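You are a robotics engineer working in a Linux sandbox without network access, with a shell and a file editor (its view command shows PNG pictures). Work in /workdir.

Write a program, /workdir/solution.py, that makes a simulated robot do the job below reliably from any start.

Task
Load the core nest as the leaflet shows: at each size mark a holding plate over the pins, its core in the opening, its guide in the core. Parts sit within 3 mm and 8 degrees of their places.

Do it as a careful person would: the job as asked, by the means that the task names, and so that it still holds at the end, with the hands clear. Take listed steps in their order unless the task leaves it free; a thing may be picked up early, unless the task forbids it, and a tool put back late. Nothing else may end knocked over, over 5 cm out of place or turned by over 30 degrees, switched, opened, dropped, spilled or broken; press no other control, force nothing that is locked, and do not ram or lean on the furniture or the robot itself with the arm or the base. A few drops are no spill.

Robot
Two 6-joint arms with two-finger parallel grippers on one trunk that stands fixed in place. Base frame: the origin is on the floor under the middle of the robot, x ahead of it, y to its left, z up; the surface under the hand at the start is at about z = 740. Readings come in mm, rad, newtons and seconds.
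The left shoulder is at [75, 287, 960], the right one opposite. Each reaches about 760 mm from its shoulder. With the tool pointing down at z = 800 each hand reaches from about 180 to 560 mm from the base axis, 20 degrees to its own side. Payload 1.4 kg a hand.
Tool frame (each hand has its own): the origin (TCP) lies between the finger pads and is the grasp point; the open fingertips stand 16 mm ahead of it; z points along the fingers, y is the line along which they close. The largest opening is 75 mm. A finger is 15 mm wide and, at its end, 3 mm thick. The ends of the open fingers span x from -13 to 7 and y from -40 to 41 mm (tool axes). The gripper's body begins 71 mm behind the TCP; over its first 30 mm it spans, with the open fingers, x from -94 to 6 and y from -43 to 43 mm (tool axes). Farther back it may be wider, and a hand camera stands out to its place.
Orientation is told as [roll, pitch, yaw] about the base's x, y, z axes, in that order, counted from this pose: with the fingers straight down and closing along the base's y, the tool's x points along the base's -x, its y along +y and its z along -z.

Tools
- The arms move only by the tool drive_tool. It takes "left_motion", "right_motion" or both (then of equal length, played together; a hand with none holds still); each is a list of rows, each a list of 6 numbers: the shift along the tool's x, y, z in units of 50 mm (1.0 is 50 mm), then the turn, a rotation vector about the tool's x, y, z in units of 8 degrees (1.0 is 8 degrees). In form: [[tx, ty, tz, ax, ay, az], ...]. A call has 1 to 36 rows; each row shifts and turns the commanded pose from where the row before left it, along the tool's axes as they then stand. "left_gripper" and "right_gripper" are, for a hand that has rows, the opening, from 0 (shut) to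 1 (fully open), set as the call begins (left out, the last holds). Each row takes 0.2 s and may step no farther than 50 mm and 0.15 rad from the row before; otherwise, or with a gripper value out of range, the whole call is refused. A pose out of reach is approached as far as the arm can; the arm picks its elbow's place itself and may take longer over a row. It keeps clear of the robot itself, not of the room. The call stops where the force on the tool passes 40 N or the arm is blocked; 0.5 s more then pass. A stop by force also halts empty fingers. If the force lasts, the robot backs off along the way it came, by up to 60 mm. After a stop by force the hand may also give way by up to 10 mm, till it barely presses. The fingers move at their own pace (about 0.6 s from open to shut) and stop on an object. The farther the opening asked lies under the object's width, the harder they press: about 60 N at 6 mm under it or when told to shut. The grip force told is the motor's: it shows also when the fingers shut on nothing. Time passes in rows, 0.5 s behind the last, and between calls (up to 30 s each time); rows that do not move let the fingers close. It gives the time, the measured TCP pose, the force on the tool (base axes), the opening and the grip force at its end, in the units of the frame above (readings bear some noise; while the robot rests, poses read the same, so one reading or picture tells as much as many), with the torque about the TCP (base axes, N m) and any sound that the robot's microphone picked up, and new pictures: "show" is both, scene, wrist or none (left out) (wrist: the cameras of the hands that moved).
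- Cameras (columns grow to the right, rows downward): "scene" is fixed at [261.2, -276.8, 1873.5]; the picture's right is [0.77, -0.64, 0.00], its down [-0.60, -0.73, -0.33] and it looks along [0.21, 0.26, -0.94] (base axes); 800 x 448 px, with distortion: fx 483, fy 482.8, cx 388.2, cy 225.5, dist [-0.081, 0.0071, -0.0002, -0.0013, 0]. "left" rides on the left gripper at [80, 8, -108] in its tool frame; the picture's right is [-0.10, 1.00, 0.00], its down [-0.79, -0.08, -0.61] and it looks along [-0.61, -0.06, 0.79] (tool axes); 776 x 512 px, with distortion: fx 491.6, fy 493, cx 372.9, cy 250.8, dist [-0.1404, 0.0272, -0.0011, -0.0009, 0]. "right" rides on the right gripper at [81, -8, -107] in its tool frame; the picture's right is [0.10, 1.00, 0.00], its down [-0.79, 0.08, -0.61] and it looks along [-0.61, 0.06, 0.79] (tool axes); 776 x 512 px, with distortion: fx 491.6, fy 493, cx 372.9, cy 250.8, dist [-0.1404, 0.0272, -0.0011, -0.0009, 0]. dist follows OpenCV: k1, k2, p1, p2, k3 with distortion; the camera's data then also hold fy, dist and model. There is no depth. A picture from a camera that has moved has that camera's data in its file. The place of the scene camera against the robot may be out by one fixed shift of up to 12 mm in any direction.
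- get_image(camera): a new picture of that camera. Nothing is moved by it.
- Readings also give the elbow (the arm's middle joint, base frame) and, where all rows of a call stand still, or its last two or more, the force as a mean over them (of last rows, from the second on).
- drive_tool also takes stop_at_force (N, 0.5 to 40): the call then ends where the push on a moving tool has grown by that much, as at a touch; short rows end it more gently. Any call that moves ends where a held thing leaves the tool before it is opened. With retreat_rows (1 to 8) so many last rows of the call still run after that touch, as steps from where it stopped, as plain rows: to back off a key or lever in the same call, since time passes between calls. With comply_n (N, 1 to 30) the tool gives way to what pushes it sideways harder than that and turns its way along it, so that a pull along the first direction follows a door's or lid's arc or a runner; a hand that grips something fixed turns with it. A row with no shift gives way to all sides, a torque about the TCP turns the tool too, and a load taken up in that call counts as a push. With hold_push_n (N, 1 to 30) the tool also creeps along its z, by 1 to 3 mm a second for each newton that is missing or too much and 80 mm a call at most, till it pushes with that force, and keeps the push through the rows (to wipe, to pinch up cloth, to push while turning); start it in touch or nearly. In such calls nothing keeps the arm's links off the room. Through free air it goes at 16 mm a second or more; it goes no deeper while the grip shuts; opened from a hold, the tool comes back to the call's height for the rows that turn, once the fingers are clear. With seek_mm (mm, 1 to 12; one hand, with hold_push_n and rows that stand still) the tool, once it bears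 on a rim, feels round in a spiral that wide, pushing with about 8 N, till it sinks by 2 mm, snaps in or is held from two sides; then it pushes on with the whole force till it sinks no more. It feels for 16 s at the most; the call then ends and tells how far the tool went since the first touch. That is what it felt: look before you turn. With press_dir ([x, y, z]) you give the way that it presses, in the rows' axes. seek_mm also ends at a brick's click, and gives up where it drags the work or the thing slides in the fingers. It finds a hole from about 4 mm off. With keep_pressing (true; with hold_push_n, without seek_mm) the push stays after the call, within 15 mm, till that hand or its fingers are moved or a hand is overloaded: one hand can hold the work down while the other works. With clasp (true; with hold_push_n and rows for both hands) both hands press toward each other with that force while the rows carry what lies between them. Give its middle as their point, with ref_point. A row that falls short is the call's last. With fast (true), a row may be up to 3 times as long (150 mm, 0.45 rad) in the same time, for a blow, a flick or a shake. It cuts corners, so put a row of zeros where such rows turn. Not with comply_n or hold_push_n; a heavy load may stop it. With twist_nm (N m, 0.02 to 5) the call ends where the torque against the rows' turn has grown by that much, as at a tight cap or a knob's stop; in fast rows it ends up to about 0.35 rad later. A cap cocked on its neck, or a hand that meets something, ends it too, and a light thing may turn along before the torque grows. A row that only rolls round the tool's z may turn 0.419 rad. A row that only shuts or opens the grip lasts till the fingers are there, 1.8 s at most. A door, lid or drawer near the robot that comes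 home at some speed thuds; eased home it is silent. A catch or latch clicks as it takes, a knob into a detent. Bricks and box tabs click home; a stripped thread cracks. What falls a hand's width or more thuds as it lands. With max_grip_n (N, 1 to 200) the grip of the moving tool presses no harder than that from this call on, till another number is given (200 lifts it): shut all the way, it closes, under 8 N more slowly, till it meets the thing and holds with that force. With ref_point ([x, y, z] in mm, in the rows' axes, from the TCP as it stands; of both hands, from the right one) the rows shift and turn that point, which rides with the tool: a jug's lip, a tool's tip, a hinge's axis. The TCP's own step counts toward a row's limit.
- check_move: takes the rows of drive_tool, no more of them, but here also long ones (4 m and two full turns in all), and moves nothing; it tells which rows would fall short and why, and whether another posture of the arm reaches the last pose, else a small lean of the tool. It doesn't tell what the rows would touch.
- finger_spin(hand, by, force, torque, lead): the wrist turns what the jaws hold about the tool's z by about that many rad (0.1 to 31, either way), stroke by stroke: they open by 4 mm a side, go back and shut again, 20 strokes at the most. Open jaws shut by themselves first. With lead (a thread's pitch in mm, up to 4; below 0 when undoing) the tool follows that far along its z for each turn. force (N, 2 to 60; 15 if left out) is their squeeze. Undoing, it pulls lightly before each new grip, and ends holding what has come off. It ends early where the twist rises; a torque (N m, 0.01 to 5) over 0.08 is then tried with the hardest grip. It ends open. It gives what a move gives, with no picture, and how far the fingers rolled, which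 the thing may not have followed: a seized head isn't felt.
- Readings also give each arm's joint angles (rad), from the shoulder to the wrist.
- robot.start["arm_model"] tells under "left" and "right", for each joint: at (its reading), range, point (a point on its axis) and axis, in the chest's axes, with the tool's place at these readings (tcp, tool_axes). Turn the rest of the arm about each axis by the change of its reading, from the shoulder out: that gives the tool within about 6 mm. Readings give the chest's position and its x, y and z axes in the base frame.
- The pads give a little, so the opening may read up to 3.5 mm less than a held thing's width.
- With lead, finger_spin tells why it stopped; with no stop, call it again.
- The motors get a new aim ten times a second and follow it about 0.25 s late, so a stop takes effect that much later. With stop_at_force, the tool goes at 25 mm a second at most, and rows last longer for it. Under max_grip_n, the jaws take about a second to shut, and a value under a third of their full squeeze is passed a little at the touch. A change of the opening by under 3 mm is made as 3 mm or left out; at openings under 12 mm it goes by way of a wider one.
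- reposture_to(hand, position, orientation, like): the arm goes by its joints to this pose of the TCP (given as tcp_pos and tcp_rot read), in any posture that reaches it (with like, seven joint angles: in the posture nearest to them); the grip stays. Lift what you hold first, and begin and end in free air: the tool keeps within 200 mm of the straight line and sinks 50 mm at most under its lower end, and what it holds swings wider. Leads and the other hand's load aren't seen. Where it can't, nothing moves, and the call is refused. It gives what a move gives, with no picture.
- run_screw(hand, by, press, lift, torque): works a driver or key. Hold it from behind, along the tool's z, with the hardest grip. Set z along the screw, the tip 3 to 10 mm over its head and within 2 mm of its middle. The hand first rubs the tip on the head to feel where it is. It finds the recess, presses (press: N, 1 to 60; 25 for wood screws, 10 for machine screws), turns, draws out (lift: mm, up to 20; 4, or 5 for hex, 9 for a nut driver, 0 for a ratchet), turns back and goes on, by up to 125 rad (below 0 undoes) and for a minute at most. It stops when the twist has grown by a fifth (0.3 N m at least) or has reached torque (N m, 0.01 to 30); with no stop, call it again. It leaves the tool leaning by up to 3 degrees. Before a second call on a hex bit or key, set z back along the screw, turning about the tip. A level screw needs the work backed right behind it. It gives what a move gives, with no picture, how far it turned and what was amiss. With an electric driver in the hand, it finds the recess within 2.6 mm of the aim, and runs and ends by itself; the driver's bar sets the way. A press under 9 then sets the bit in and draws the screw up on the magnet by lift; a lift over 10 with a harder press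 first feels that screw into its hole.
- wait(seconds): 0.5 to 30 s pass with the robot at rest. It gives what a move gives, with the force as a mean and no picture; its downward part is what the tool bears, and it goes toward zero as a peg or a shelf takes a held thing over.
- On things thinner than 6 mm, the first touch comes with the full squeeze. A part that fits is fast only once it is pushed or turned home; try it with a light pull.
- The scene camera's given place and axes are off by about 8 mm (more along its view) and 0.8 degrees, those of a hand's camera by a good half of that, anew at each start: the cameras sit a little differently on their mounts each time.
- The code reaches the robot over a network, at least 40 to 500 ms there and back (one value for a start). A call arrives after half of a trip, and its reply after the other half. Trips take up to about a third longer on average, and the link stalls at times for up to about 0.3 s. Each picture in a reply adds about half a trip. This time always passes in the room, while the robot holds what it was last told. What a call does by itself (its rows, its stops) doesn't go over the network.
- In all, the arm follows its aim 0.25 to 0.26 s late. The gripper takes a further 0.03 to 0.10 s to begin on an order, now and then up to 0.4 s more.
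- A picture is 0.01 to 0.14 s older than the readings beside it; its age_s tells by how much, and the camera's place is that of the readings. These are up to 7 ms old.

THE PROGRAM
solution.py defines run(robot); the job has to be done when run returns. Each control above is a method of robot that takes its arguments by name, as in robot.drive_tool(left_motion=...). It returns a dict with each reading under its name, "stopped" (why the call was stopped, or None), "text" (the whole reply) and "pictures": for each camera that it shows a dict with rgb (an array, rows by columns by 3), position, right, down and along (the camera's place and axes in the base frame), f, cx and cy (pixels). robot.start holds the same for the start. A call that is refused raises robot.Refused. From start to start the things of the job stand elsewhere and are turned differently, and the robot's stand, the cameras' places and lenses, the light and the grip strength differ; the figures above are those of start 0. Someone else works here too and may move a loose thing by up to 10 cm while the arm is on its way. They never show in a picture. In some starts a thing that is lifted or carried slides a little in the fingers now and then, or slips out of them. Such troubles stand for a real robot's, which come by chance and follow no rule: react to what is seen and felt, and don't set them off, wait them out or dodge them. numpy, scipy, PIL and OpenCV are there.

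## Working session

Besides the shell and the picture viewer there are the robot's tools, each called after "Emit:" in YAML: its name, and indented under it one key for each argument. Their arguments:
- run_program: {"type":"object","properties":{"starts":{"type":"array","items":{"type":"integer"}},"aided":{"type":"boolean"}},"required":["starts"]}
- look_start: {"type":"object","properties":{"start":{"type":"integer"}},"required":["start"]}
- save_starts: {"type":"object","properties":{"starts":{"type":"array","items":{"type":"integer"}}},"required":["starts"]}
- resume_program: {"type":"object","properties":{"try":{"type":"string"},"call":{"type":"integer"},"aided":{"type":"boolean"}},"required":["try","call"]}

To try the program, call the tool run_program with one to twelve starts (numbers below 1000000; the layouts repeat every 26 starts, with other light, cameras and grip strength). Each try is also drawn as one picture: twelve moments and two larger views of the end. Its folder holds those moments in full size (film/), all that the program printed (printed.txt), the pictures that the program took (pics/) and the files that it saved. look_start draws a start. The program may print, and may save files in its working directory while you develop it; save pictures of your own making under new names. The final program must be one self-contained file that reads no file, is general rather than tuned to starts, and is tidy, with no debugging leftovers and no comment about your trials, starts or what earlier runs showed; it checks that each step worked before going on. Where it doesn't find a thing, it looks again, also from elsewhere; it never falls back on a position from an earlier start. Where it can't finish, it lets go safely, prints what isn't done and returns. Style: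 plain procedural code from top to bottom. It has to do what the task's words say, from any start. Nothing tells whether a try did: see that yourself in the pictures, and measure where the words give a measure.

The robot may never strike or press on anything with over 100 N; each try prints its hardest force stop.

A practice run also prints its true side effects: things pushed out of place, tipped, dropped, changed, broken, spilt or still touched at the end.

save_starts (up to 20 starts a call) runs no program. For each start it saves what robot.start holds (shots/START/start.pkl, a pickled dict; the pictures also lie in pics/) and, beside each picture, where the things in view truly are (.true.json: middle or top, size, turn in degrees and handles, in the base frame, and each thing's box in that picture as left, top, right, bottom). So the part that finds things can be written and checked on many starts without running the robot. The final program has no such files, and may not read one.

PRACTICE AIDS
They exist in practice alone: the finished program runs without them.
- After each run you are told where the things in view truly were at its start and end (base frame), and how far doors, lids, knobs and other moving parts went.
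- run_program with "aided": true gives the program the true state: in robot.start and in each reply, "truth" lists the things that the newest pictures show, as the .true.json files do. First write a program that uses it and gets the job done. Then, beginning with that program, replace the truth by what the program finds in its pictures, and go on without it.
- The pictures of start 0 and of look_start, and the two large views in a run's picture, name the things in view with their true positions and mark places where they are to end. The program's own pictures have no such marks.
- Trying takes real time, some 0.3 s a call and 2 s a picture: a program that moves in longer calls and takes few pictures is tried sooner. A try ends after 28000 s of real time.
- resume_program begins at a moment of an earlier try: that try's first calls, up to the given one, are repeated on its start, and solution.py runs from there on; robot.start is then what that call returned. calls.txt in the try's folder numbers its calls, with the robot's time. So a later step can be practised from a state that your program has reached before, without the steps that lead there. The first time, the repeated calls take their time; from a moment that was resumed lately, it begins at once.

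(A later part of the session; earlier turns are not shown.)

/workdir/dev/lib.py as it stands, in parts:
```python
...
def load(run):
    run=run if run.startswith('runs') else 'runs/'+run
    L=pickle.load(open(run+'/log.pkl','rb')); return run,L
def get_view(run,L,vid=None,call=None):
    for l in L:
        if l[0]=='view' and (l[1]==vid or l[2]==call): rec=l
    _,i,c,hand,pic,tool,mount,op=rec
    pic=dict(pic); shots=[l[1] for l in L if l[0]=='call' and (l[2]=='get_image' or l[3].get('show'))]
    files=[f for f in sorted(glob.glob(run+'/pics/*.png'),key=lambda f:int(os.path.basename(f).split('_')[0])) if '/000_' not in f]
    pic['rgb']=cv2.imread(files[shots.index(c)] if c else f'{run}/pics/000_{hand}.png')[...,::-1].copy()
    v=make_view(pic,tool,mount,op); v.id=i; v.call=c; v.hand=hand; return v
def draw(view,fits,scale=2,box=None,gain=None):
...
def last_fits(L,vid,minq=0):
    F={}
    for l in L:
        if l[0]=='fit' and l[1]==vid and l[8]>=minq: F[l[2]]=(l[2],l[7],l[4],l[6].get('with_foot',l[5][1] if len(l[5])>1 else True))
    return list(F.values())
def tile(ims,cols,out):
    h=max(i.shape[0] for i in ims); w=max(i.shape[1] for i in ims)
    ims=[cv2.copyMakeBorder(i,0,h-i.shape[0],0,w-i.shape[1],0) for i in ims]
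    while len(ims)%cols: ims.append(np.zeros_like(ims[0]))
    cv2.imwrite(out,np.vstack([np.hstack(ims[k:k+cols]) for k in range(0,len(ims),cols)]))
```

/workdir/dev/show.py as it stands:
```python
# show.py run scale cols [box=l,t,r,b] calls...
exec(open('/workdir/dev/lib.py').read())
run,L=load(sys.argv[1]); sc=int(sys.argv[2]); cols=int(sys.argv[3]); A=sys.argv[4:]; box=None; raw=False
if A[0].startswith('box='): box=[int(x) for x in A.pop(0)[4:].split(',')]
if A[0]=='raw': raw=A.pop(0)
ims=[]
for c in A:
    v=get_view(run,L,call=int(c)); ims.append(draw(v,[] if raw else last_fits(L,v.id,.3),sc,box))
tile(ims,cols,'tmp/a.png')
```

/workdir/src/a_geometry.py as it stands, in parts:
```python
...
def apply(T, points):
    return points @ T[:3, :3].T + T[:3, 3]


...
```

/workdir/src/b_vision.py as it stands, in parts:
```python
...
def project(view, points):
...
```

```bash
cd /workdir; cut -c1-260 runs/012_start7/printed.txt; cp solution.py old/sol_012.py
```

```text
[3 4s] fingers left [  78.6    8.8 -111.4] 0.76
[3 4s] fingers left [  78.5    8.9 -111.6] 0.67
[6 8s] fingers right [  92.5   -7.3 -122.9] 0.22
[6 8s] fingers right [ 77.7 -12.3 -98.2] 0.51
[20 38s] calibrated left 6 rms [0.9 0.7 0.8] errors [-9.3 -4.2  0.7] [-2.  -0.3  1.2 -0.   3.5 -0.1 -0.5 -0.9] [-0.7 -0.7 -2.7] nest [492.8 -88.3]
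[33 71s] calibrated right 6 rms [0.4 0.2 0.6] errors [-9.5 -3.1  0.7] [-1.5 -0.2  0.3 -0.7 -0.3 -0.2 -0.   1.6] [-0.1  1.7 -2.7] nest [492.8 -88.3]
[35 77s] spotted ('core', 0) [ 557.2 -520.3  739. ] yaw 53.3 tilt 0.3 q 0.92/105
[35 77s] spotted ('guide', 0) [ 383.5 -499.9  738.5] yaw 0.0 tilt 1.2 q 0.69/90
[35 77s] spotted ('guide', 1) [ 360.1 -223.4  737. ] yaw -0.0 tilt 0.4 q 0.76/88
[35 77s] spotted ('guide', 2) [ 279.9 -344.5  740.8] yaw 0.0 tilt 0.4 q 0.94/48
[37 81s] spotted ('core', 1) [ 463.7 -385.5  741.3] yaw 47.2 tilt 0.3 q 0.98/127
[39 85s] spotted ('core', 2) [ 610.9 -379.7  740.1] yaw 46.3 tilt 0.2 q 1.00/145
[42 92s] spotted ('plate', 0) [457.5 225.5 766.9] yaw 100.5 tilt 0.7 q 0.94/166
[42 92s] spotted ('plate', 1) [486.3 362.7 768.7] yaw 64.6 tilt 0.7 q 0.96/168
[44 97s] spotted ('plate', 2) [574.5 265.1 767.9] yaw 118.8 tilt 0.5 q 0.96/170
[44 97s] PLAN ('plate', 0) ('left', 0, True)
[53 113s]   picked 30.0 [-1.  -0.   0.5] [0.2 0.2 0. ] q 0.86/118
[55 117s]   off [ 0.8 -2.  39.1] [-0.8  0.2  0.1] q 0.81/118 q 0.71/56 base [-2.4 -0.6  1.5] F [-3.0, 3.2, -5.7]
[58 120s]   off [-1.7 -0.3 25.3] [-0.2  0.4 -0.2] q 0.86/118 q 0.69/54 base [-1.7  0.2  2. ] F [-1.0, -0.2, -7.4]
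[65 133s]   steps [ 2.3 -2.5  1. ] [-3.8  1.5 -2.9] [ 2.   0.8 -1.5] [-2.3 -1.2 -4.6] [-0.1 -0.2  2. ] [-0.3  0.  -0.3] [ 0.5 -0.2  5.7]
[66 133s]   off [ 0.2 -0.4  0.7] [ 0.1 -0.4  0.2] q 0.81/118 q 0.83/42 base [-1.7  0.1  2. ] F [2.1, -0.7, -0.8]
[71 140s] SEATED ('plate', 0) [0.4 0.2 0.7] tilt 0.5 q 0.88/119 q 0.66/94
[71 140s] PLAN ('plate', 1) ('left', 0, False)
[81 162s]   picked 25.9 [-0.2  0.1  0.1] [ 0.2 -0.8 -0.2] q 0.83/117
[88 178s] PLAN ('plate', 1) ('right', 0, True)
[99 203s]   picked 25.9 [1.3 0.  0.5] [-0.4 -0.4  0.2] q 0.80/122
[101 209s]   off [ 1.2  1.6 38.6] [-0.1  0.2  0.1] q 0.77/122 q 0.79/58 base [-0.7 -2.6  2.5] F [-3.8, -3.3, -3.5]
[103 211s]   off [ 0.2 -0.4 27. ] [-0.2  0.1 -0.1] q 0.86/122 q 0.90/52 base [-0.3 -2.3  2.8] F [2.3, 2.2, -4.6]
[113 228s]   steps [-0.3  0.3 -0.3] [-0.3 -0.4 -0.1] [-0.6 -1.2 -2.1] [-0.7  0.5 -2. ] [ 0.3  0.5 -0.1] [ 0.5 -0.9  1.4] [-0.2 -0.1  0.1] [ 1.  -0.9  1.3] [-0.8 -0.1 -3.5] [0.1 0.3 6.2]
[114 228s]   off [ 0.4 -0.4  1. ] [ 0.2 -0.2  0. ] q 0.81/122 q 0.93/46 base [-0.7 -1.6  2.1] F [0.1, 0.1, 0.2]
[119 236s] SEATED ('plate', 1) [0.3 0.4 1.1] tilt 0.2 q 0.87/135 q 0.73/95
[119 236s] PLAN ('plate', 2) ('left', 4, False)
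[129 260s] NOTE drive_tool ['stopped in row 9 (left hand): the held thing left the tool; the commanded pose is now the measured one']
[135 270s] PICK FAILED 32.1
[135 270s] PLAN ('plate', 2) ('left', 8, False)
[137 274s] NOT SEEN ('plate', 2) 14 q 0.17/115
[137 274s] PICK FAILED 37.0
[141 282s] spotted ('plate', 2) [572.6 262.6 768.3] yaw 118.8 tilt 0.5 q 0.96/170
[141 282s] PLAN ('plate', 2) ('left', 4, False)
[150 298s]   picked 21.9 [-0.1  0.   0.5] [0.4 0.3 0.1] q 0.80/123
[157 315s] PLAN ('plate', 2) ('right', 0, True)
[168 339s]   picked 21.9 [1.1 0.1 0.4] [-0.2 -0.6  0.1] q 0.82/125
[170 345s]   off [ 1.2  1.3 33.8] [-0.4  0.5  0.6] q 0.83/125 q 0.81/62 base [-0.6 -1.3  1.8] F [2.1, 0.2, -4.7]
[172 347s]   off [-1.   0.9 27.1] [-0.   0.1  0. ] q 0.85/125 q 0.81/62 base [ 0.2 -1.4  2.2] F [5.9, 2.2, -5.2]
[185 369s]   steps [-1.9  0.3 -3.5] [-1.2 -0.1 -2.1] [ 1.3 -0.1 -0. ] [ 0.3 -0.3 -2.8] [1.5 0.4 1.4] [-2.4  1.4 -4.3] [ 0.1  0.6 -2.3] [1.  1.1 1.6] [-0.9  0.3 -2.4] [ 0.2  0.2 -3.2] [2.4 0.5 2.4] [-2.   0.9 -4.1] [-0.6  0.7  6. ]
[186 369s]   off [ 0.2 -0.2  1.4] [-0.1  0.3  0.1] q 0.82/125 q 1.00/43 base [-1.1 -0.5  0.6] F [-0.4, 0.0, 1.2]
[191 376s] SEATED ('plate', 2) [0.2 0.2 1. ] tilt 0.3 q 0.85/136 q 0.82/92
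[191 376s] PLAN ('core', 0) ('right', 24, False)
[201 396s]   picked 41.6 [ 1.1 -0.1  0.3] [-0.4 -0.7  0.2] q 0.85/115
[208 412s] PLAN ('core', 0) ('left', 0, True)
[218 431s]   picked 41.9 [ 0.3 -0.   2.9] [-0.1  0.2  0.1] q 0.83/115
[220 437s]   off [ 2.9  0.5 29.2] [ 0.2 -0.3  0.1] q 0.83/115 q 0.82/90 base [-1.9  1.   1.6] F [3.6, -1.1, -2.6]
[222 439s]   off [ 1.7 -0.9 21.9] [-0.6 -0.3  0.6] q 0.84/115 q 0.75/91 base [-2.7 -0.3  1.5] F [3.5, -2.5, -2.6]
[229 451s]   steps [-0.  -0.5  1.2] [ 0.5 -0.2 -3.3] [ 1.1 -1.3  0.5] [ 0.8 -0.7 -0.9] [ 1.7 -0.8  1.5] [-0.5  0.2 -0.8] [-0.1 -0.3  5.2]
[230 451s]   off [0.5 0.1 0.3] [-0.1 -0.4 -0.1] q 0.75/115 q 0.77/106 base [-3.2 -0.6  0.3] F [1.4, -0.5, 2.1]
[235 458s] SEATED ('core', 0) [-0.1  0.5  0.3] tilt 0.2 q 1.00/116 q 0.81/96
[235 458s] PLAN ('core', 1) ('right', 0, True)
[245 480s] NOTE drive_tool ['stopped in row 7 (right hand): the held thing left the tool; the commanded pose is now the measured one']
[249 486s] PICK FAILED 59.4
[249 486s] PLAN ('core', 1) ('right', 0, True)
[251 489s] NOT SEEN ('core', 1) 14 q 0.23/133
[251 489s] PICK FAILED 63.5
[255 498s] spotted ('core', 1) [ 461.9 -386.6  741.4] yaw 46.6 tilt 0.2 q 0.98/126
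[255 498s] PLAN ('core', 1) ('right', 0, True)
[264 513s]   picked 49.7 [ 0.4 -0.1  1.1] [-0.3 -0.3 -0.1] q 0.88/117
[267 524s] HELD SHIFTED [-0.7 -0.1  5.8] [ 0.1 -2.1  0.1] q 0.81/118
[267 524s]   off [ 1.2 -2.4 27.2] [-2.   0.2 -0.1] q 0.81/118 q 0.82/84 base [-1.   1.9  3. ] F [3.7, 1.0, -2.0]
[270 528s]   off [-1.2  2.7 22.2] [0.2 0.1 0.3] q 0.85/118 q 0.73/85 base [ 0.4 -0.4  3.6] F [-0.4, 0.6, -4.7]
[274 535s]   steps [-0.5 -0.3 -0.7] [ 0.8 -0.4 -0.1] [-0.5  0.8 -0.4] [ 0.1 -0.6  5.2]
[275 535s]   off [ 0.3 -0.1  0.4] [ 0.1 -0.  -0.7] q 0.75/118 q 0.76/106 base [ 0.3 -0.8  2.3] F [0.2, 0.9, 1.2]
[280 542s] SEATED ('core', 1) [-0.3 -0.3  0.3] tilt 0.1 q 0.99/118 q 0.81/105
[280 542s] PLAN ('core', 2) ('right', 32, False)
[294 568s]   picked 57.8 [ 2.1 -0.   4.2] [-0.1 -0.8  0. ] q 0.88/120
[296 580s] NOTE drive_tool ['stopped in row 15 (right hand): the held thing left the tool; the commanded pose is now the measured one']
[301 586s] NOT SEEN ('core', 2) 10 q 0.01/116
[311 608s] spotted ('core', 2) [318.9  66.4 740.9] yaw 58.5 tilt 0.3 q 0.92/145
[311 608s] PLAN ('core', 2) ('right', 0, True)
[325 632s]   picked 57.8 [1.9 0.2 2.9] [0.4 0.1 0. ] q 0.84/118
[328 642s]   off [-0.1  0.4 33.8] [-0.4  0.1 -0.1] q 0.83/118 q 0.77/92 base [-0.9 -2.   2.5] F [0.8, 0.5, -3.3]
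[330 644s]   off [-0.4  0.  22.3] [-0.3  0.  -0.1] q 0.90/118 q 0.75/87 base [-0.9 -2.   2.2] F [-0.2, 1.3, -2.6]
[334 650s]   steps [-1.7 -0.8 -3.4] [0.1 1.1 0.3] [-0.2 -0.7  0.5] [ 0.3 -0.5  6.3]
[335 650s]   off [ 0.  -0.6  0.3] [-0.1 -0.1 -0.3] q 0.80/118 q 0.73/93 base [-0.6 -1.8  2.3] F [2.1, 1.0, -0.2]
[340 657s] SEATED ('core', 2) [-0.6  0.   0.1] tilt 0.0 q 0.99/116 q 0.76/98
[340 657s] PLAN ('guide', 0) ('right', 0, False)
[349 677s]   picked 14.6 [ 1.4 -0.2 -0.9] [-1.8 -1.6 -0.1] q 0.66/58
[356 692s] PLAN ('guide', 0) ('left', 0, True)
[370 717s] HELD SHIFTED [-0.9  0.   3. ] [-0.7  1.8 -0. ] q 0.79/53
[370 717s]   picked 14.6 [ 2.4  0.  -1.4] [0.7 0.4 0.1] q 0.79/53
[372 722s]   off [ 0.3  0.3 36.4] [-0.1  0.6  0. ] q 0.83/54 q 0.98/86 base [-1.4  2.   1.4] F [0.0, -1.1, -1.3]
[374 724s]   off [ 2.1  1.2 32.8] [-0.2  0.1  0. ] q 0.83/54 q 0.98/85 base [-2.7 -0.5  1.7] F [4.7, -1.5, -0.3]
[381 736s]   steps [0.9 0.4 1.3] [ 0.7 -0.6  2.6] [-2.5  0.5 -6.2] [ 0.7  0.9 -2.1] [ 0.4  0.5 -0.1] [ 0.2 -0.7 -1.5] [ 0.5  2.1 -0.7]
[382 736s] HELD NOT SEEN q 0.69/42
[382 736s]   off [ 0.2  3.2 -5.1] [0.4 0.4 0. ] q 0.69/42 q 0.82/67 base [-2.8 -1.4  0.2] F [0.5, 0.1, 2.6]
[387 743s] NOT SEEN ('guide', 0) 6 q 0.00/0
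[387 743s] NOT SEATED ('guide', 0)  q 0.00/0 q 0.82/67
[419 811s] SURVEY MISSED [('guide', 0)]
[419 811s] PLAN ('guide', 1) ('right', 0, True)
[429 828s]   picked 14.6 [ 0.9 -0.2  2.6] [-0.5 -0.2  0.2] q 0.68/60
[431 835s]   off [ 0.6 -1.6 40.7] [ 0.4 -1.5 -0. ] q 0.68/60 q 0.99/84 base [-1.4  1.2  2.7] F [-3.3, -1.7, -0.7]
[433 837s]   off [-1.   0.9 30.9] [-0.1 -0.4 -0. ] q 0.73/59 q 0.99/74 base [-1.5  1.3  2.5] F [-5.8, -2.5, -1.3]
[440 849s]   steps [-1.4 -0.9 -2.4] [-0.7 -0.2 -0.8] [-2.3  0.3 -3.2] [ 0.2 -0.9 -0.2] [-1.7  0.2 -1.6] [ 0.2 -0.8 -1.4] [ 0.1 -1.   5.1]
[441 849s] HELD SHIFTED [-0.6 -0.2 -1.6] [ 1.  -3.4  0.1] q 0.53/57
[441 849s]   off [ 0.1 -1.5  1.1] [-3.3 -0.1  0. ] q 0.53/57 q 0.95/62 base [-1.1  1.2  2.2] F [4.3, 1.6, 5.4]
[446 856s] SEATED ('guide', 1) [-0.3 -0.   0.4] tilt 0.5 q 0.90/58 q 0.99/78
[446 856s] PLAN ('guide', 2) ('right', 0, True)
[455 871s]   picked 14.6 [0.8 0.3 1.1] [ 0.7 -2.1 -0.2] q 0.74/57
[457 877s]   off [ 1.7 -2.  41.5] [ 0.8 -0.2 -0. ] q 0.74/57 q 0.98/81 base [-1.8  1.8  1.8] F [-2.6, -1.2, -0.7]
[459 879s]   off [-0.5 -0.3 30. ] [ 0.3 -0.1 -0. ] q 0.70/57 q 0.99/74 base [-1.4  1.5  1.7] F [0.8, -0.2, 0.3]
[463 887s]   steps [-1.2  1.  -2.5] [-1.5 -1.  -1.3] [-0.1  0.9  1.3] [ 0.1 -0.7  4.8]
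[464 887s]   off [ 0.2 -0.5  0.1] [-1.8  0.1  0. ] q 0.53/58 q 0.96/68 base [-1.3  1.4  1.8] F [2.0, 0.0, 4.1]
[469 894s] SEATED ('guide', 2) [ 0.5  0.1 -0.1] tilt 0.5 q 0.84/64 q 1.00/86
Not done: the small guide is not seated.
[470 899s] END cpu 34
```

```bash
cd /workdir; python3 dev/show.py 012_start7 2 3 box=200,0,560,330 370 372 374 382 387 441
```

```text
(no output)
```

View /workdir/tmp/a.png

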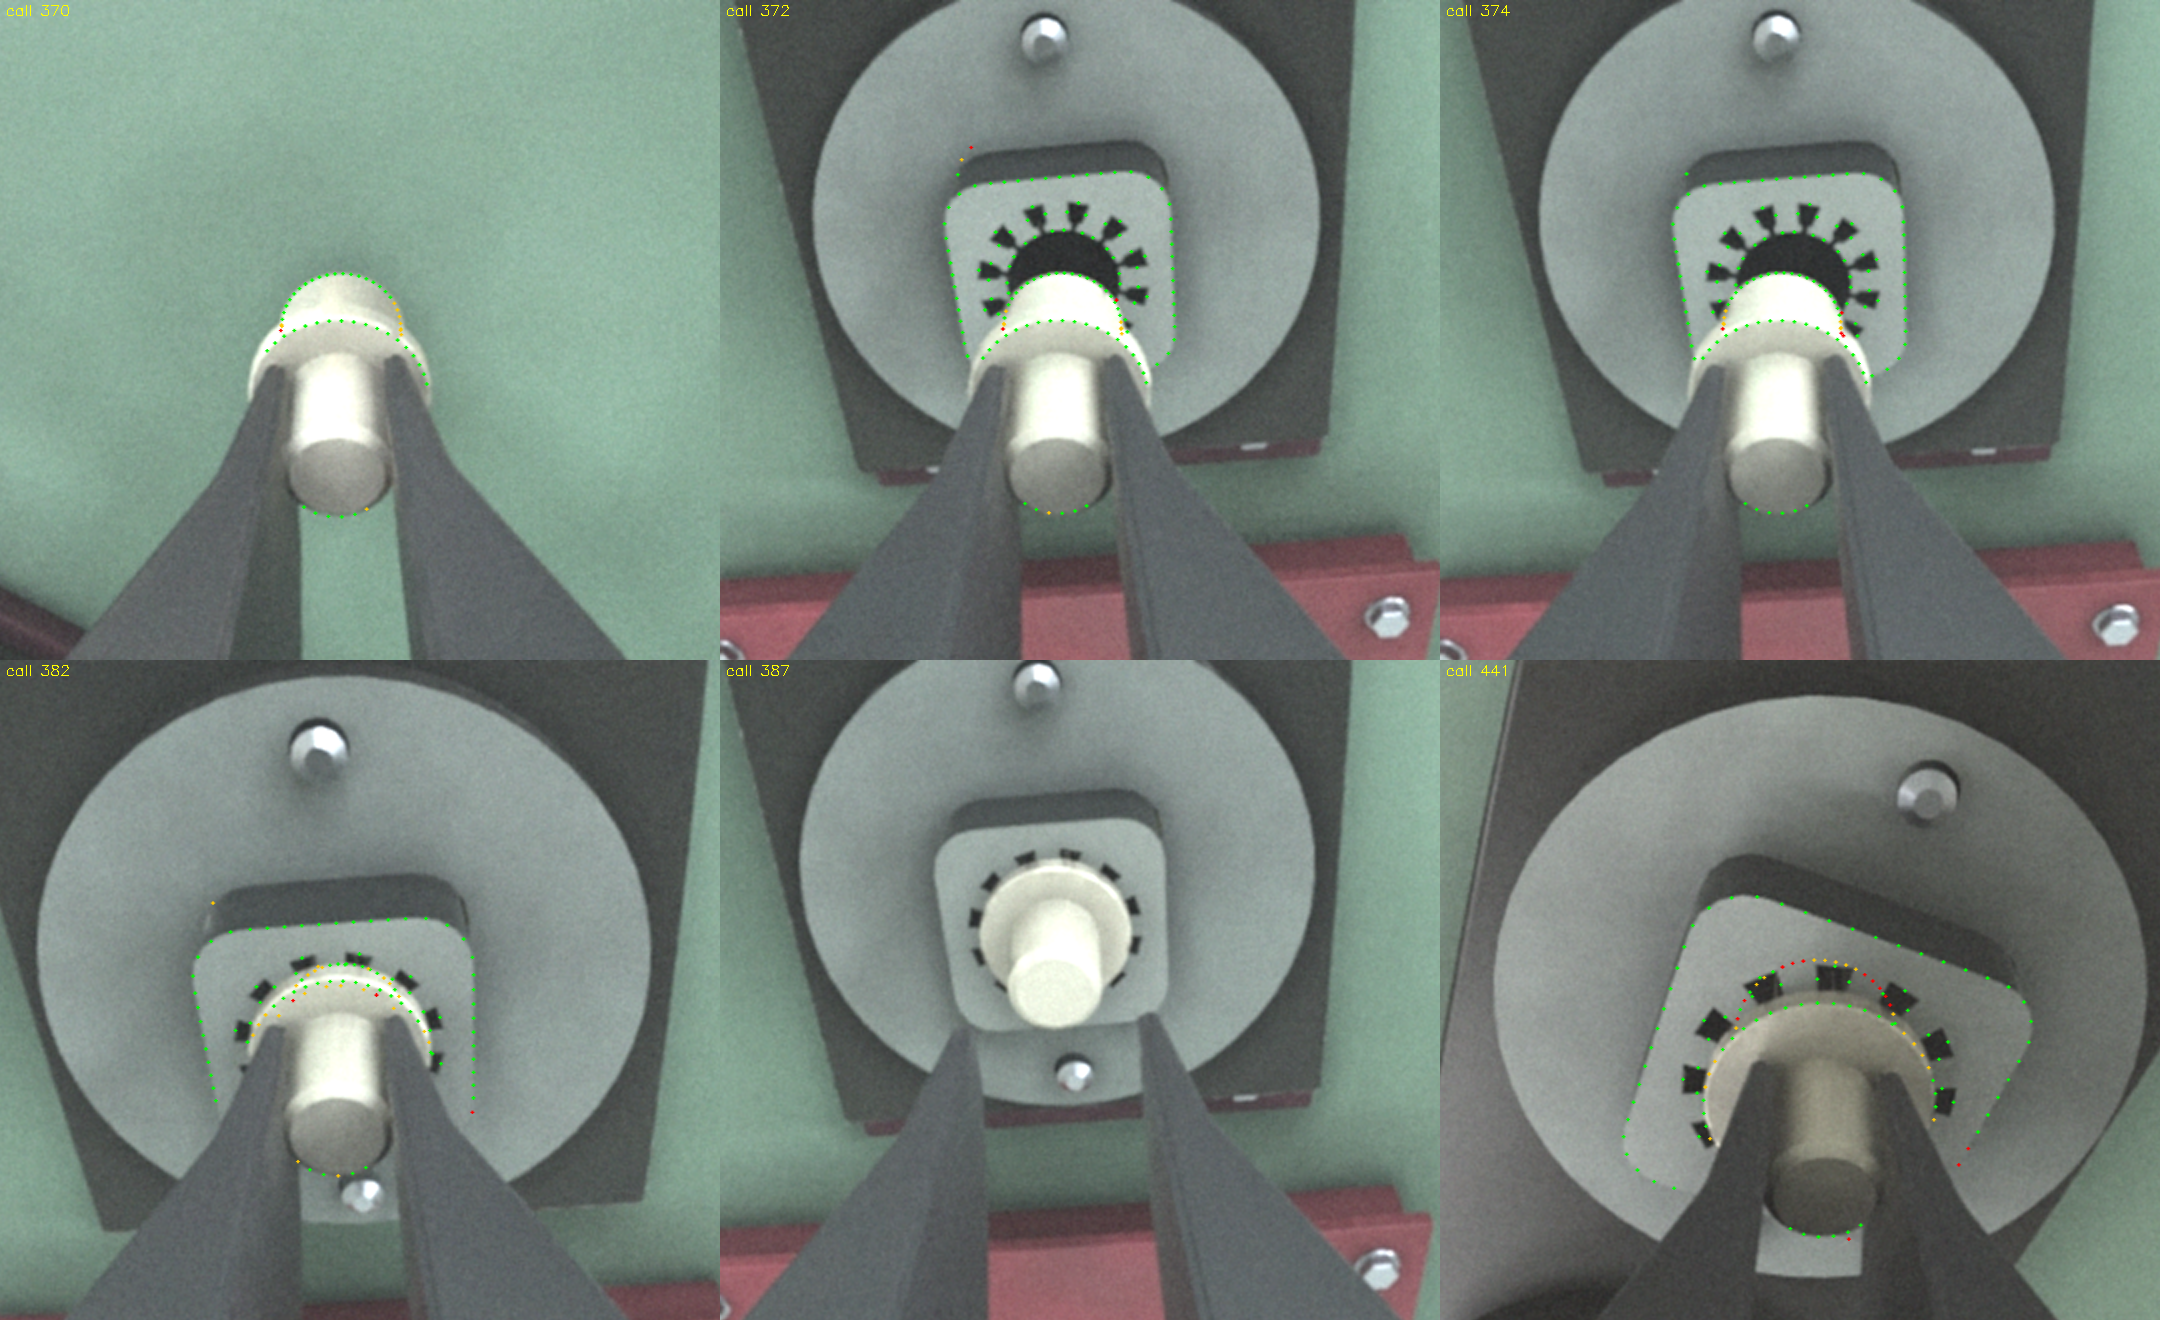

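```bash
cd /workdir; cat > tmp/steps.py <<'EOF'
exec(open('/workdir/dev/lib.py').read())
np.set_printoptions(precision=0,formatter={'float':lambda x:'%4.0f'%x})
run,L=load(sys.argv[1]); a,b=int(sys.argv[2]),int(sys.argv[3])
for l in L:
    if l[0]=='drive' and a<=l[1]<=b:
        _,c,h,q0,path,q,cmd,sg,held,err=l
        print(c,h[0],len(path),'want',(path[-1]-q0)*1e3,'err',(q-path[-1])*1e3,'lag',(cmd-sg-q)*1e3,'sag',sg*1e3,'xyz',err)
EOF
python3 tmp/steps.py 012_start7 50 66; python3 tmp/steps.py 012_start7 168 186; python3 tmp/steps.py 012_start4 308 327; python3 - <<'EOF'
exec(open('/workdir/dev/lib.py').read())
D=[]
for r in ('012_start7','012_start4'):
    run,L=load(r); D+=[l+(r,) for l in L if l[0]=='drive']
for j in range(6):
  for held in (0,1):
    for lo,hi in((.002,.006),(.006,.015),(.015,.04),(.04,.2)):
        o=[]
        for s in (1,-1):
            x=np.array([(l[6]-l[7]-l[5])[j]*1e3 for l in D if lo<s*(l[5]-l[3])[j]<hi and abs(l[9][2])<4.8+10*(not l[8]) and bool(l[8] and l[8][0]!='guide')==held])
            o.append('%5.1f±%4.1f (%2d)'%(np.median(x),x.std(),len(x)) if len(x)>1 else ' '*15)
        print(j,'held' if held else 'free',lo,*o)
EOF
```

```text
50 l 1 want [  -3   26   10  -39   -0   -3] err [  -0   -1    3   -1   -2    1] lag [  -3   13    4   -7   -3   -6] sag [   0    0    0    0    0    0] xyz [  -1    0   -0]
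52 l 2 want [  -0  -52  -28   80    0   -0] err [  -1    2    5   -1  -14    0] lag [  -2  -14  -12    6   -2   -5] sag [   0  -24  -15   -7   22   -1] xyz [  -3   -1   -2]
54 l 4 want [ 327  421 -892  465   11  123] err [   1   -3    0   -1  -12   -1] lag [   2   15   -7    7   19    7] sag [   0  -31  -17   -4   23   -1] xyz [  -1   -2    1]
56 l 1 want [   3    4   48  -47   13    0] err [   2    7   20  -16    2    3] lag [   2    8  -13    9   15    3] sag [   0  -31  -16   -2   24   -0] xyz [  -2    1   -8]
57 l 1 want [  -2   -7  -20   16   -2   -3] err [  -1   -3    5    1   -5   -2] lag [  -2   -9  -18    7    0   -3] sag [   0  -31  -16   -3   23   -0] xyz [  -1    1    0]
59 l 1 want [  -0    4   -1   -7    7    4] err [  -1   -4    1  -14   -7    4] lag [  -1   16  -19   10   14    2] sag [   0  -31  -17   -5   23   -1] xyz [   2   -2    1]
60 l 1 want [   1    7    7    2    7   -4] err [   2   -2   17   -1   -0   -3] lag [   1   18  -10   10   14   -3] sag [   0  -31  -16   -2   24    0] xyz [  -4    1   -3]
61 l 1 want [  -2    5   -9  -10    0    3] err [  -3    5   -4   -3    2   -0] lag [  -0   13   -6   -2   12    6] sag [   0  -31  -16   -4   24   -0] xyz [   2    1   -1]
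62 l 1 want [   3  -11  -12   26   -2    0] err [   3    3   12  -11   -5    2] lag [   0  -15  -19   16    0    3] sag [  -0  -31  -16   -3   24   -0] xyz [  -2   -1   -5]
63 l 1 want [  -3   -0   -3   -1    5   -2] err [  -1   -2   -4    6   -4   -1] lag [  -3  -13  -15   10   10   -4] sag [   0  -31  -16   -3   24   -0] xyz [  -0   -0    2]
64 l 1 want [   1    5   12  -17    4    1] err [  -1   -5   10   -8   -2    5] lag [  -2   17   -3    3   12    0] sag [   0  -31  -16   -4   24   -0] xyz [  -0    0   -0]
65 l 2 want [   1   30   35  -61    2   -5] err [  -0  -11   -3    9   -1   -3] lag [  -2   23   10  -14    7   -2] sag [   0  -31  -16   -4   24   -1] xyz [   0   -0    6]
169 r 6 want [-742 -212  139   71   11  303] err [   1   14   -7    2    4   -7] lag [  -5  -26   13   -8    1   12] sag [   0  -21  -12   -8   22    1] xyz [   0   -0   -4]
171 r 1 want [  -3   -1   35  -44   -4    8] err [   2   -1   -5    8    1    1] lag [  -7  -25   19  -16   -6   11] sag [   0  -21  -12   -8   22    0] xyz [  -0    1    2]
173 r 1 want [  -3    6    3  -11    0   -2] err [  -0    5    6   -4   -6   -2] lag [  -7    7   12  -12   -0   -3] sag [   0  -20  -12   -8   21    0] xyz [  -2    0   -3]
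174 r 1 want [   0    1   -1   -7    6    2] err [  -0    5   -0    1   -2    4] lag [  -7    2   12  -14    7    2] sag [   0  -20  -12   -8   22    1] xyz [  -1   -0   -2]
175 r 1 want [   0    0    5  -12    2   -4] err [  -1   -1    2   -6    0   -8] lag [  -6    3   11   -8    7    3] sag [   0  -21  -12   -9   22    0] xyz [   1   -0   -0]
176 r 1 want [   1  -10  -13   27   -0    8] err [  -0   10   -6    2    2   -2] lag [  -6  -22   -1    3    5    8] sag [   0  -21  -12   -8   22    1] xyz [   0   -0   -3]
177 r 1 want [   0   -5   11  -12   -2    2] err [  -1    4  -13   10   -3   -2] lag [  -4  -26   20  -16   -2   10] sag [   0  -21  -12   -8   21    0] xyz [   2    0    1]
178 r 1 want [   1    2   19  -21    3    2] err [   5    5   11  -10    1   -0] lag [  -2    7   10   -7    5   10] sag [   0  -20  -12   -8   22    1] xyz [  -2    1   -4]
179 r 1 want [  -5  -16  -22   31   -1    0] err [   2   15  -15   10    2    7] lag [  -6  -27    8   -6    2    3] sag [   0  -21  -12   -7   22    1] xyz [   0    1   -2]
180 r 1 want [  -2   -9   20  -21   -2   -7] err [   0   -0   -7    5   -4   -5] lag [  -6  -26   14  -11   -1   -0] sag [   0  -21  -12   -9   21    0] xyz [   1    1    2]
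181 r 1 want [  -0    6   12  -16    4    5] err [   1    6   -0    0   -2   -1] lag [  -7    6   15  -12    7    7] sag [   0  -21  -12   -8   22    1] xyz [  -1    0   -2]
182 r 1 want [  -1  -17  -11   21    2    1] err [  -0   15  -13    8   -2   -1] lag [  -6  -27    6   -4    9    7] sag [   0  -21  -12   -7   21    1] xyz [   0    0   -3]
183 r 1 want [   0  -10   18  -19    2    1] err [   0    2  -13    7    2    4] lag [  -6  -29   20  -12    7    4] sag [   0  -21  -12   -9   22    0] xyz [   2    1    2]
184 r 1 want [  -0    4   18  -17   -2   -4] err [   3    8    5   -4   -2   -0] lag [  -9    4   15   -8   -3   -5] sag [   0  -20  -12   -8   21    1] xyz [  -2    1   -4]
185 r 2 want [  -3   32   26  -66    2    0] err [   3   -6  -15   28    1   -1] lag [  -6   18   22  -34    4   -5] sag [   0  -21  -12   -8   22    1] xyz [  -1    1    6]
309 r 6 want [ 473  742 -1559  871  -58 -103] err [  -0   14    2   -2   -0   -3] lag [   4   -2   -9    8   -5   -2] sag [   0   -1   -1   -0    0   -0] xyz [  -1   -1   -7]
311 r 1 want [   4  -83  175 -136   15    1] err [  -2   19  -24   18   -2    1] lag [   6  -31   31  -23    8    4] sag [   0   -1   -1   -1    0   -0] xyz [  -0   -1   -3]
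312 r 1 want [   2  -19   24  -18    2   -1] err [  -0   -6    4   -6    1   -4] lag [   6  -25   17  -11    7   -2] sag [   0   -1   -1   -1    0   -0] xyz [   1    0    2]
314 r 1 want [   3   -8   27  -17    5    2] err [   0  -12   19  -12   -1   -1] lag [   6  -13   -3    2    8    6] sag [   0   -1   -1   -1    0   -0] xyz [  -1   -0    1]
315 r 1 want [  -0   12   -6   -1    1    1] err [   1    1  -12    8    2    0] lag [   4   11    5   -6    6    6] sag [   0   -1   -1   -1    0   -0] xyz [   1    1    3]
316 r 1 want [  -1   -0   24  -21   -2   -0] err [  -2    7   -0    3   -1    3] lag [  -1    4    7   -9   -4    2] sag [   0   -1   -1   -1    0   -0] xyz [  -1   -1   -3]
317 r 1 want [   2   -8  -25   24    1   -3] err [   1    1  -18   15    3   -2] lag [   2  -13   11  -10    2   -4] sag [   0   -1   -1   -1    0   -0] xyz [   0    0    4]
318 r 1 want [  -1   -1   31  -29   -3    2] err [  -2   -4   13  -11    0    2] lag [  -1   -9   -2    1   -6    4] sag [   0   -1   -1   -1    0   -0] xyz [   1   -1   -1]
319 r 1 want [   2    5   -0   -2   -0   -2] err [   0   -2    0   -6   -3   -3] lag [   3   14   -2    1   -3   -2] sag [   0   -1   -1   -1    0   -0] xyz [   1    1    1]
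320 r 1 want [  -0    0  -25   33    3    3] err [  -0   12  -14    9    2    1] lag [   3    2    7   -3    3    5] sag [   0   -1   -1   -1    0   -0] xyz [   0   -0   -2]
321 r 1 want [   0  -12   27  -22   -2   -1] err [  -0    9   -8    8   -2    1] lag [   3  -21   16  -13   -4    4] sag [   0   -1   -1   -1    0   -0] xyz [  -1   -0   -2]
322 r 1 want [   0   -8   21  -21    2   -1] err [   1   -1    5    0    7    0] lag [   2  -20   11  -14   -1    3] sag [  -0   -1   -1   -1    0   -0] xyz [  -1   -1   -1]
323 r 1 want [  -1   -0  -30   26   -7   -0] err [  -4  -11  -14    8    2    1] lag [   0   -9    7   -3   -7    3] sag [   0   -1   -1   -1    0   -0] xyz [   3   -0    9]
324 r 1 want [   4   12   27  -22   -2   -1] err [   2    1    2   -4   -4    1] lag [   2   11    5   -1   -3    2] sag [   0   -1   -1   -1    0   -0] xyz [  -1    1   -1]
325 r 1 want [  -2   -0   10   -9    4   -1] err [  -3   -1   14   -6   -2    1] lag [  -0   13   -7    1    8    1] sag [   0   -1   -1   -1    0   -0] xyz [  -1   -2   -3]
326 r 2 want [   3   17   68  -92    2   -1] err [   2    0  -14   13    4    3] lag [   2   12   21  -18    2   -1] sag [   0   -1   -1   -1    0   -0] xyz [   0    1    3]
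0 free 0.002   2.0± 1.5 (46)  -2.1± 1.7 (37)
0 free 0.006   2.5± 1.8 ( 6)  -3.8± 2.3 ( 8)
0 free 0.015   4.1± 1.2 ( 8)  -3.8± 0.4 ( 2)
0 free 0.04   2.7± 1.5 ( 9)  -3.8± 1.6 (11)
0 held 0.002   1.4± 2.8 (15)  -3.0± 1.6 (25)
0 held 0.006  -0.6± 1.1 ( 2)                
0 held 0.015                                
0 held 0.04                                
1 free 0.002  13.7± 4.3 (11) -11.2± 8.6 (15)
1 free 0.006  11.7± 4.0 (37) -19.8±12.8 ( 9)
1 free 0.015  12.2± 4.4 (58) -19.3± 3.4 (18)
1 free 0.04  11.3± 4.7 (25) -13.2± 5.3 (38)
1 held 0.002  13.5± 4.5 (16) -13.5± 4.1 (13)
1 held 0.006  12.1± 7.0 (18) -18.8± 5.5 ( 9)
1 held 0.015  14.1± 3.6 ( 2) -18.8± 9.4 (15)
1 held 0.04   8.8± 0.5 ( 2) -15.7±16.2 ( 6)
2 free 0.002   7.0± 7.7 ( 9) -10.5± 3.4 ( 6)
2 free 0.006   3.3± 6.5 (28)  -4.2± 3.9 (10)
2 free 0.015   3.5± 8.8 (62)  -8.2± 8.8 (23)
2 free 0.04   5.6± 7.7 (35)  -6.1± 7.9 (50)
2 held 0.002   6.4± 7.2 ( 6)  18.1±17.0 ( 3)
2 held 0.006   5.9± 7.2 (16)  -5.1± 5.1 (13)
2 held 0.015   5.4± 9.1 (23)  -4.5± 6.9 (23)
2 held 0.04   6.4± 7.9 ( 7)   4.8± 5.7 ( 4)
3 free 0.002   4.4± 4.5 ( 8)  -4.0± 2.5 ( 2)
3 free 0.006   1.5± 5.7 (10)  -3.0± 5.2 (22)
3 free 0.015  -1.2± 8.9 (13)  -4.8± 6.5 (63)
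3 free 0.04   3.5± 5.0 (63)  -5.8± 6.0 (77)
3 held 0.002                 -11.0± 4.9 ( 6)
3 held 0.006   4.4± 4.9 ( 2)  -5.1± 7.8 (19)
3 held 0.015   5.0± 5.0 (12)  -2.7± 8.4 (25)
3 held 0.04   2.7± 8.1 (21)  -4.4± 9.2 (11)
4 free 0.002   4.4± 3.3 (47)  -4.4± 2.1 (31)
4 free 0.006   2.7± 3.0 (34)  -2.3± 2.2 (28)
4 free 0.015   1.4± 2.7 (13)  -2.3± 3.8 (16)
4 free 0.04   5.2± 1.6 (12)  -6.2± 1.2 ( 6)
4 held 0.002   5.0± 3.2 (18)  -4.5± 4.9 (17)
4 held 0.006   3.1± 6.2 ( 6)  -3.5± 3.7 (18)
4 held 0.015  -0.6± 1.4 ( 5)  -3.6± 6.6 ( 2)
4 held 0.04  10.2± 1.4 ( 2)                
5 free 0.002   4.1± 2.6 (48)  -3.8± 3.0 (40)
5 free 0.006   2.8± 2.9 (31)  -3.0± 2.9 (23)
5 free 0.015   7.6± 1.0 ( 4)  -3.5± 3.2 (11)
5 free 0.04   4.8± 2.2 ( 7)  -5.3± 3.2 (11)
5 held 0.002   3.7± 2.8 (19)  -4.2± 2.1 (20)
5 held 0.006   2.4± 2.8 (10)  -2.4± 2.6 (10)
5 held 0.015                                
5 held 0.04   2.0± 2.6 ( 3)                
```

```bash
cd /workdir; python3 - <<'EOF'
exec(open('/workdir/dev/lib.py').read())
ims=[]
for r in ('012_start4','012_start7'):
    run,L=load(r)
    F=[l for l in L if l[0]=='fit' and l[2][0]=='guide' and l[8]>.4]
    V={l[1]:l for l in L if l[0]=='view'}
    seen=set()
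    for f in F:
        v=V[f[1]]; d=np.linalg.norm((v[5]@v[6])[:3,3]-f[7][:3,3])
        if d<220 and f[1] not in seen: seen.add(f[1]); print(r,v[2],f[2],'%.2f/%d'%f[8:10],f[7][:3,3],'d %.0f'%d,'w',v[7])
EOF
```

```text
012_start4 255 ('guide', 0) 0.84/76 [ 489.6 -428.1  741. ] d 213 w 29.9
012_start4 257 ('guide', 0) 0.76/79 [ 489.2 -428.3  740.7] d 195 w 29.9
012_start4 263 ('guide', 0) 0.71/59 [ 489.1 -426.9  762.4] d 171 w 14.5
012_start4 270 ('guide', 0) 0.82/76 [ 341.4 -117.8  741.1] d 211 w 24.6
012_start4 274 ('guide', 0) 0.76/76 [ 342.9 -121.   743.4] d 209 w 29.9
012_start4 276 ('guide', 0) 0.63/78 [ 343.2 -120.7  744.4] d 188 w 29.9
012_start4 282 ('guide', 0) 0.53/59 [ 342.7 -119.   766. ] d 162 w 14.5
012_start4 284 ('guide', 0) 0.72/60 [498.9 122.3 826.2] d 166 w 14.5
012_start4 288 ('guide', 0) 0.65/60 [501.4 122.7 822.6] d 165 w 14.5
012_start4 293 ('guide', 0) 0.50/58 [499.8 122.5 789.2] d 161 w 14.5
012_start4 298 ('guide', 0) 0.77/56 [500.5 122.8 789.2] d 200 w 24.6
012_start4 301 ('guide', 1) 0.83/87 [ 411.4 -261.5  739.4] d 208 w 29.6
012_start4 303 ('guide', 1) 0.60/91 [ 411.2 -261.2  739.1] d 189 w 29.6
012_start4 308 ('guide', 1) 0.62/69 [ 413.2 -261.7  764.1] d 168 w 14.5
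012_start4 310 ('guide', 1) 0.73/70 [507.8  -6.1 826. ] d 167 w 14.5
012_start4 313 ('guide', 1) 0.69/70 [511.7  -5.  823.7] d 168 w 14.5
012_start4 327 ('guide', 1) 0.41/59 [513.9  -0.6 801.7] d 162 w 14.5
012_start4 332 ('guide', 1) 0.96/57 [510.3  -5.7 789.5] d 201 w 24.6
012_start4 334 ('guide', 2) 0.87/84 [ 496.2 -328.1  740.1] d 217 w 29.6
012_start4 336 ('guide', 2) 0.83/82 [ 495.5 -326.8  739. ] d 196 w 29.6
012_start4 341 ('guide', 2) 0.72/58 [ 493.3 -327.5  761.3] d 172 w 14.5
012_start4 343 ('guide', 2) 0.78/58 [ 516.4 -130.3  831.6] d 170 w 14.5
012_start4 345 ('guide', 2) 0.72/58 [ 510.5 -127.5  817. ] d 171 w 14.5
012_start4 350 ('guide', 2) 0.64/58 [ 510.7 -127.6  788.1] d 170 w 14.5
012_start4 355 ('guide', 2) 0.83/66 [ 511.1 -128.1  788.4] d 208 w 24.6
012_start7 342 ('guide', 0) 0.68/76 [ 383.  -498.4  740.5] d 207 w 29.7
012_start7 344 ('guide', 0) 0.74/80 [ 383.5 -496.3  741.4] d 186 w 29.7
012_start7 349 ('guide', 0) 0.66/58 [ 383.3 -495.3  765.7] d 163 w 14.6
012_start7 356 ('guide', 0) 0.89/76 [ 313.9 -135.7  742. ] d 203 w 24.6
012_start7 361 ('guide', 0) 0.76/78 [ 313.3 -136.1  743.4] d 196 w 29.7
012_start7 370 ('guide', 0) 0.79/53 [ 312.8 -132.9  760.5] d 175 w 14.6
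012_start7 372 ('guide', 0) 0.83/54 [494.8  39.9 825.8] d 178 w 14.6
012_start7 374 ('guide', 0) 0.83/54 [495.2  38.3 822.6] d 178 w 14.6
012_start7 382 ('guide', 0) 0.45/56 [491.7  37.4 782.7] d 177 w 14.6
012_start7 422 ('guide', 1) 0.79/81 [ 358.9 -223.3  740.7] d 205 w 30.0
012_start7 424 ('guide', 1) 0.84/80 [ 359.2 -222.9  740.4] d 186 w 30.0
012_start7 429 ('guide', 1) 0.68/60 [ 356.7 -222.7  766.3] d 159 w 14.6
012_start7 431 ('guide', 1) 0.68/60 [492.  -88.8 831.4] d 162 w 14.6
012_start7 433 ('guide', 1) 0.73/59 [490.3 -86.2 821.4] d 162 w 14.6
012_start7 441 ('guide', 1) 0.53/57 [491.8 -88.6 791.3] d 161 w 14.6
012_start7 446 ('guide', 1) 0.90/58 [491.5 -86.8 791.4] d 199 w 24.6
012_start7 448 ('guide', 2) 0.82/84 [ 281.1 -344.5  739.9] d 210 w 29.7
012_start7 450 ('guide', 2) 0.72/81 [ 281.5 -342.9  739.5] d 186 w 29.7
012_start7 455 ('guide', 2) 0.74/57 [ 281.  -342.6  765.1] d 161 w 14.6
012_start7 457 ('guide', 2) 0.74/57 [ 489.7 -214.4  831.3] d 162 w 14.6
012_start7 459 ('guide', 2) 0.70/57 [ 487.9 -213.1  819.8] d 162 w 14.6
012_start7 464 ('guide', 2) 0.53/58 [ 488.6 -213.4  789.9] d 161 w 14.6
012_start7 469 ('guide', 2) 0.84/64 [ 488.  -212.7  790.2] d 199 w 24.6
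```

```bash
cd /workdir; cat > tmp/bias.py <<'EOF'
exec(open('/workdir/dev/lib.py').read())
from scipy.optimize import minimize
D=[]
for r in sys.argv[1:]:
    run,L=load(r); D.append([l for l in L if l[0]=='drive'])
def resid(j,alpha,f,c0):
    out=[]
    for R in D:
        B={'left':c0,'right':c0}
        for l in R:
            _,c,h,q0,path,q,cmd,sg,held,err=l
            prev=q0 if len(path)==1 else path[-2]
            head=np.sign(path[-1]-prev)[j]; lag=(cmd-sg-q)[j]*1e3
            if abs((q-q0)[j])<.002 or abs((path[-1]-prev)[j])<1e-3 or (err[2]>3 and len(path)>1): continue
            e=lag-head*f-B[h]
            if len(path)<=2: out.append(e)
            B[h]+=alpha*np.clip(e,-10,10)
    return np.array(out)
for j in range(6):
    txt=''
    for alpha in (0,.2,.35,.5,.7):
        r=minimize(lambda x:np.abs(resid(j,alpha,*x)).mean(),[6,0],method='Nelder-Mead',options=dict(xatol=.1,fatol=.01)); txt+='  a%.2f f %.1f c %.1f mad %.1f'%(alpha,*r.x,r.fun)
    print(j,txt)
EOF
python3 tmp/bias.py 012_start7 012_start4
python3 - <<'EOF'
exec(open('/workdir/dev/lib.py').read())
ims=[]
for r,cs in (('012_start4',(257,303,336,355)),('012_start7',(344,424,450,446))):
    run,L=load(r)
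    for c in cs:
        v=get_view(run,L,call=c); F=[f for f in last_fits(L,v.id,.3) if f[0][0]=='guide']
        p=project(v,apply(F[0][1],np.array([0,0,22.]))).astype(int); box=[max(p[0]-65,0),max(p[1]-70,0),p[0]+65,p[1]+85]
        ims.append(draw(v,F,4,box,gain=.8))
tile(ims,4,'tmp/a.png')
EOF
```

```text
0   a0.00 f 2.2 c 0.0 mad 1.3  a0.20 f 2.1 c 0.0 mad 1.2  a0.35 f 2.0 c 0.0 mad 1.2  a0.50 f 2.0 c 0.0 mad 1.2  a0.70 f 1.9 c 0.0 mad 1.3
1   a0.00 f 13.4 c 0.0 mad 4.3  a0.20 f 14.5 c 0.0 mad 3.4  a0.35 f 14.4 c 0.0 mad 3.3  a0.50 f 14.4 c 0.0 mad 3.4  a0.70 f 14.5 c 0.0 mad 3.5
2   a0.00 f 5.1 c 0.0 mad 6.6  a0.20 f 5.1 c 0.0 mad 5.6  a0.35 f 5.2 c 0.0 mad 5.7  a0.50 f 4.8 c 0.0 mad 5.8  a0.70 f 4.6 c 0.0 mad 5.9
3   a0.00 f 5.1 c -0.0 mad 5.4  a0.20 f 4.9 c 0.0 mad 4.8  a0.35 f 5.0 c 0.0 mad 4.8  a0.50 f 5.0 c 0.0 mad 4.9  a0.70 f 5.0 c 0.0 mad 5.1
4   a0.00 f 4.5 c 0.0 mad 2.2  a0.20 f 4.6 c 0.0 mad 2.2  a0.35 f 4.5 c 0.0 mad 2.2  a0.50 f 4.3 c 0.0 mad 2.3  a0.70 f 4.3 c 0.0 mad 2.4
5   a0.00 f 4.3 c 0.0 mad 2.0  a0.20 f 4.2 c 0.0 mad 2.0  a0.35 f 4.3 c 0.0 mad 2.0  a0.50 f 4.3 c 0.0 mad 2.1  a0.70 f 4.0 c 0.0 mad 2.2
```

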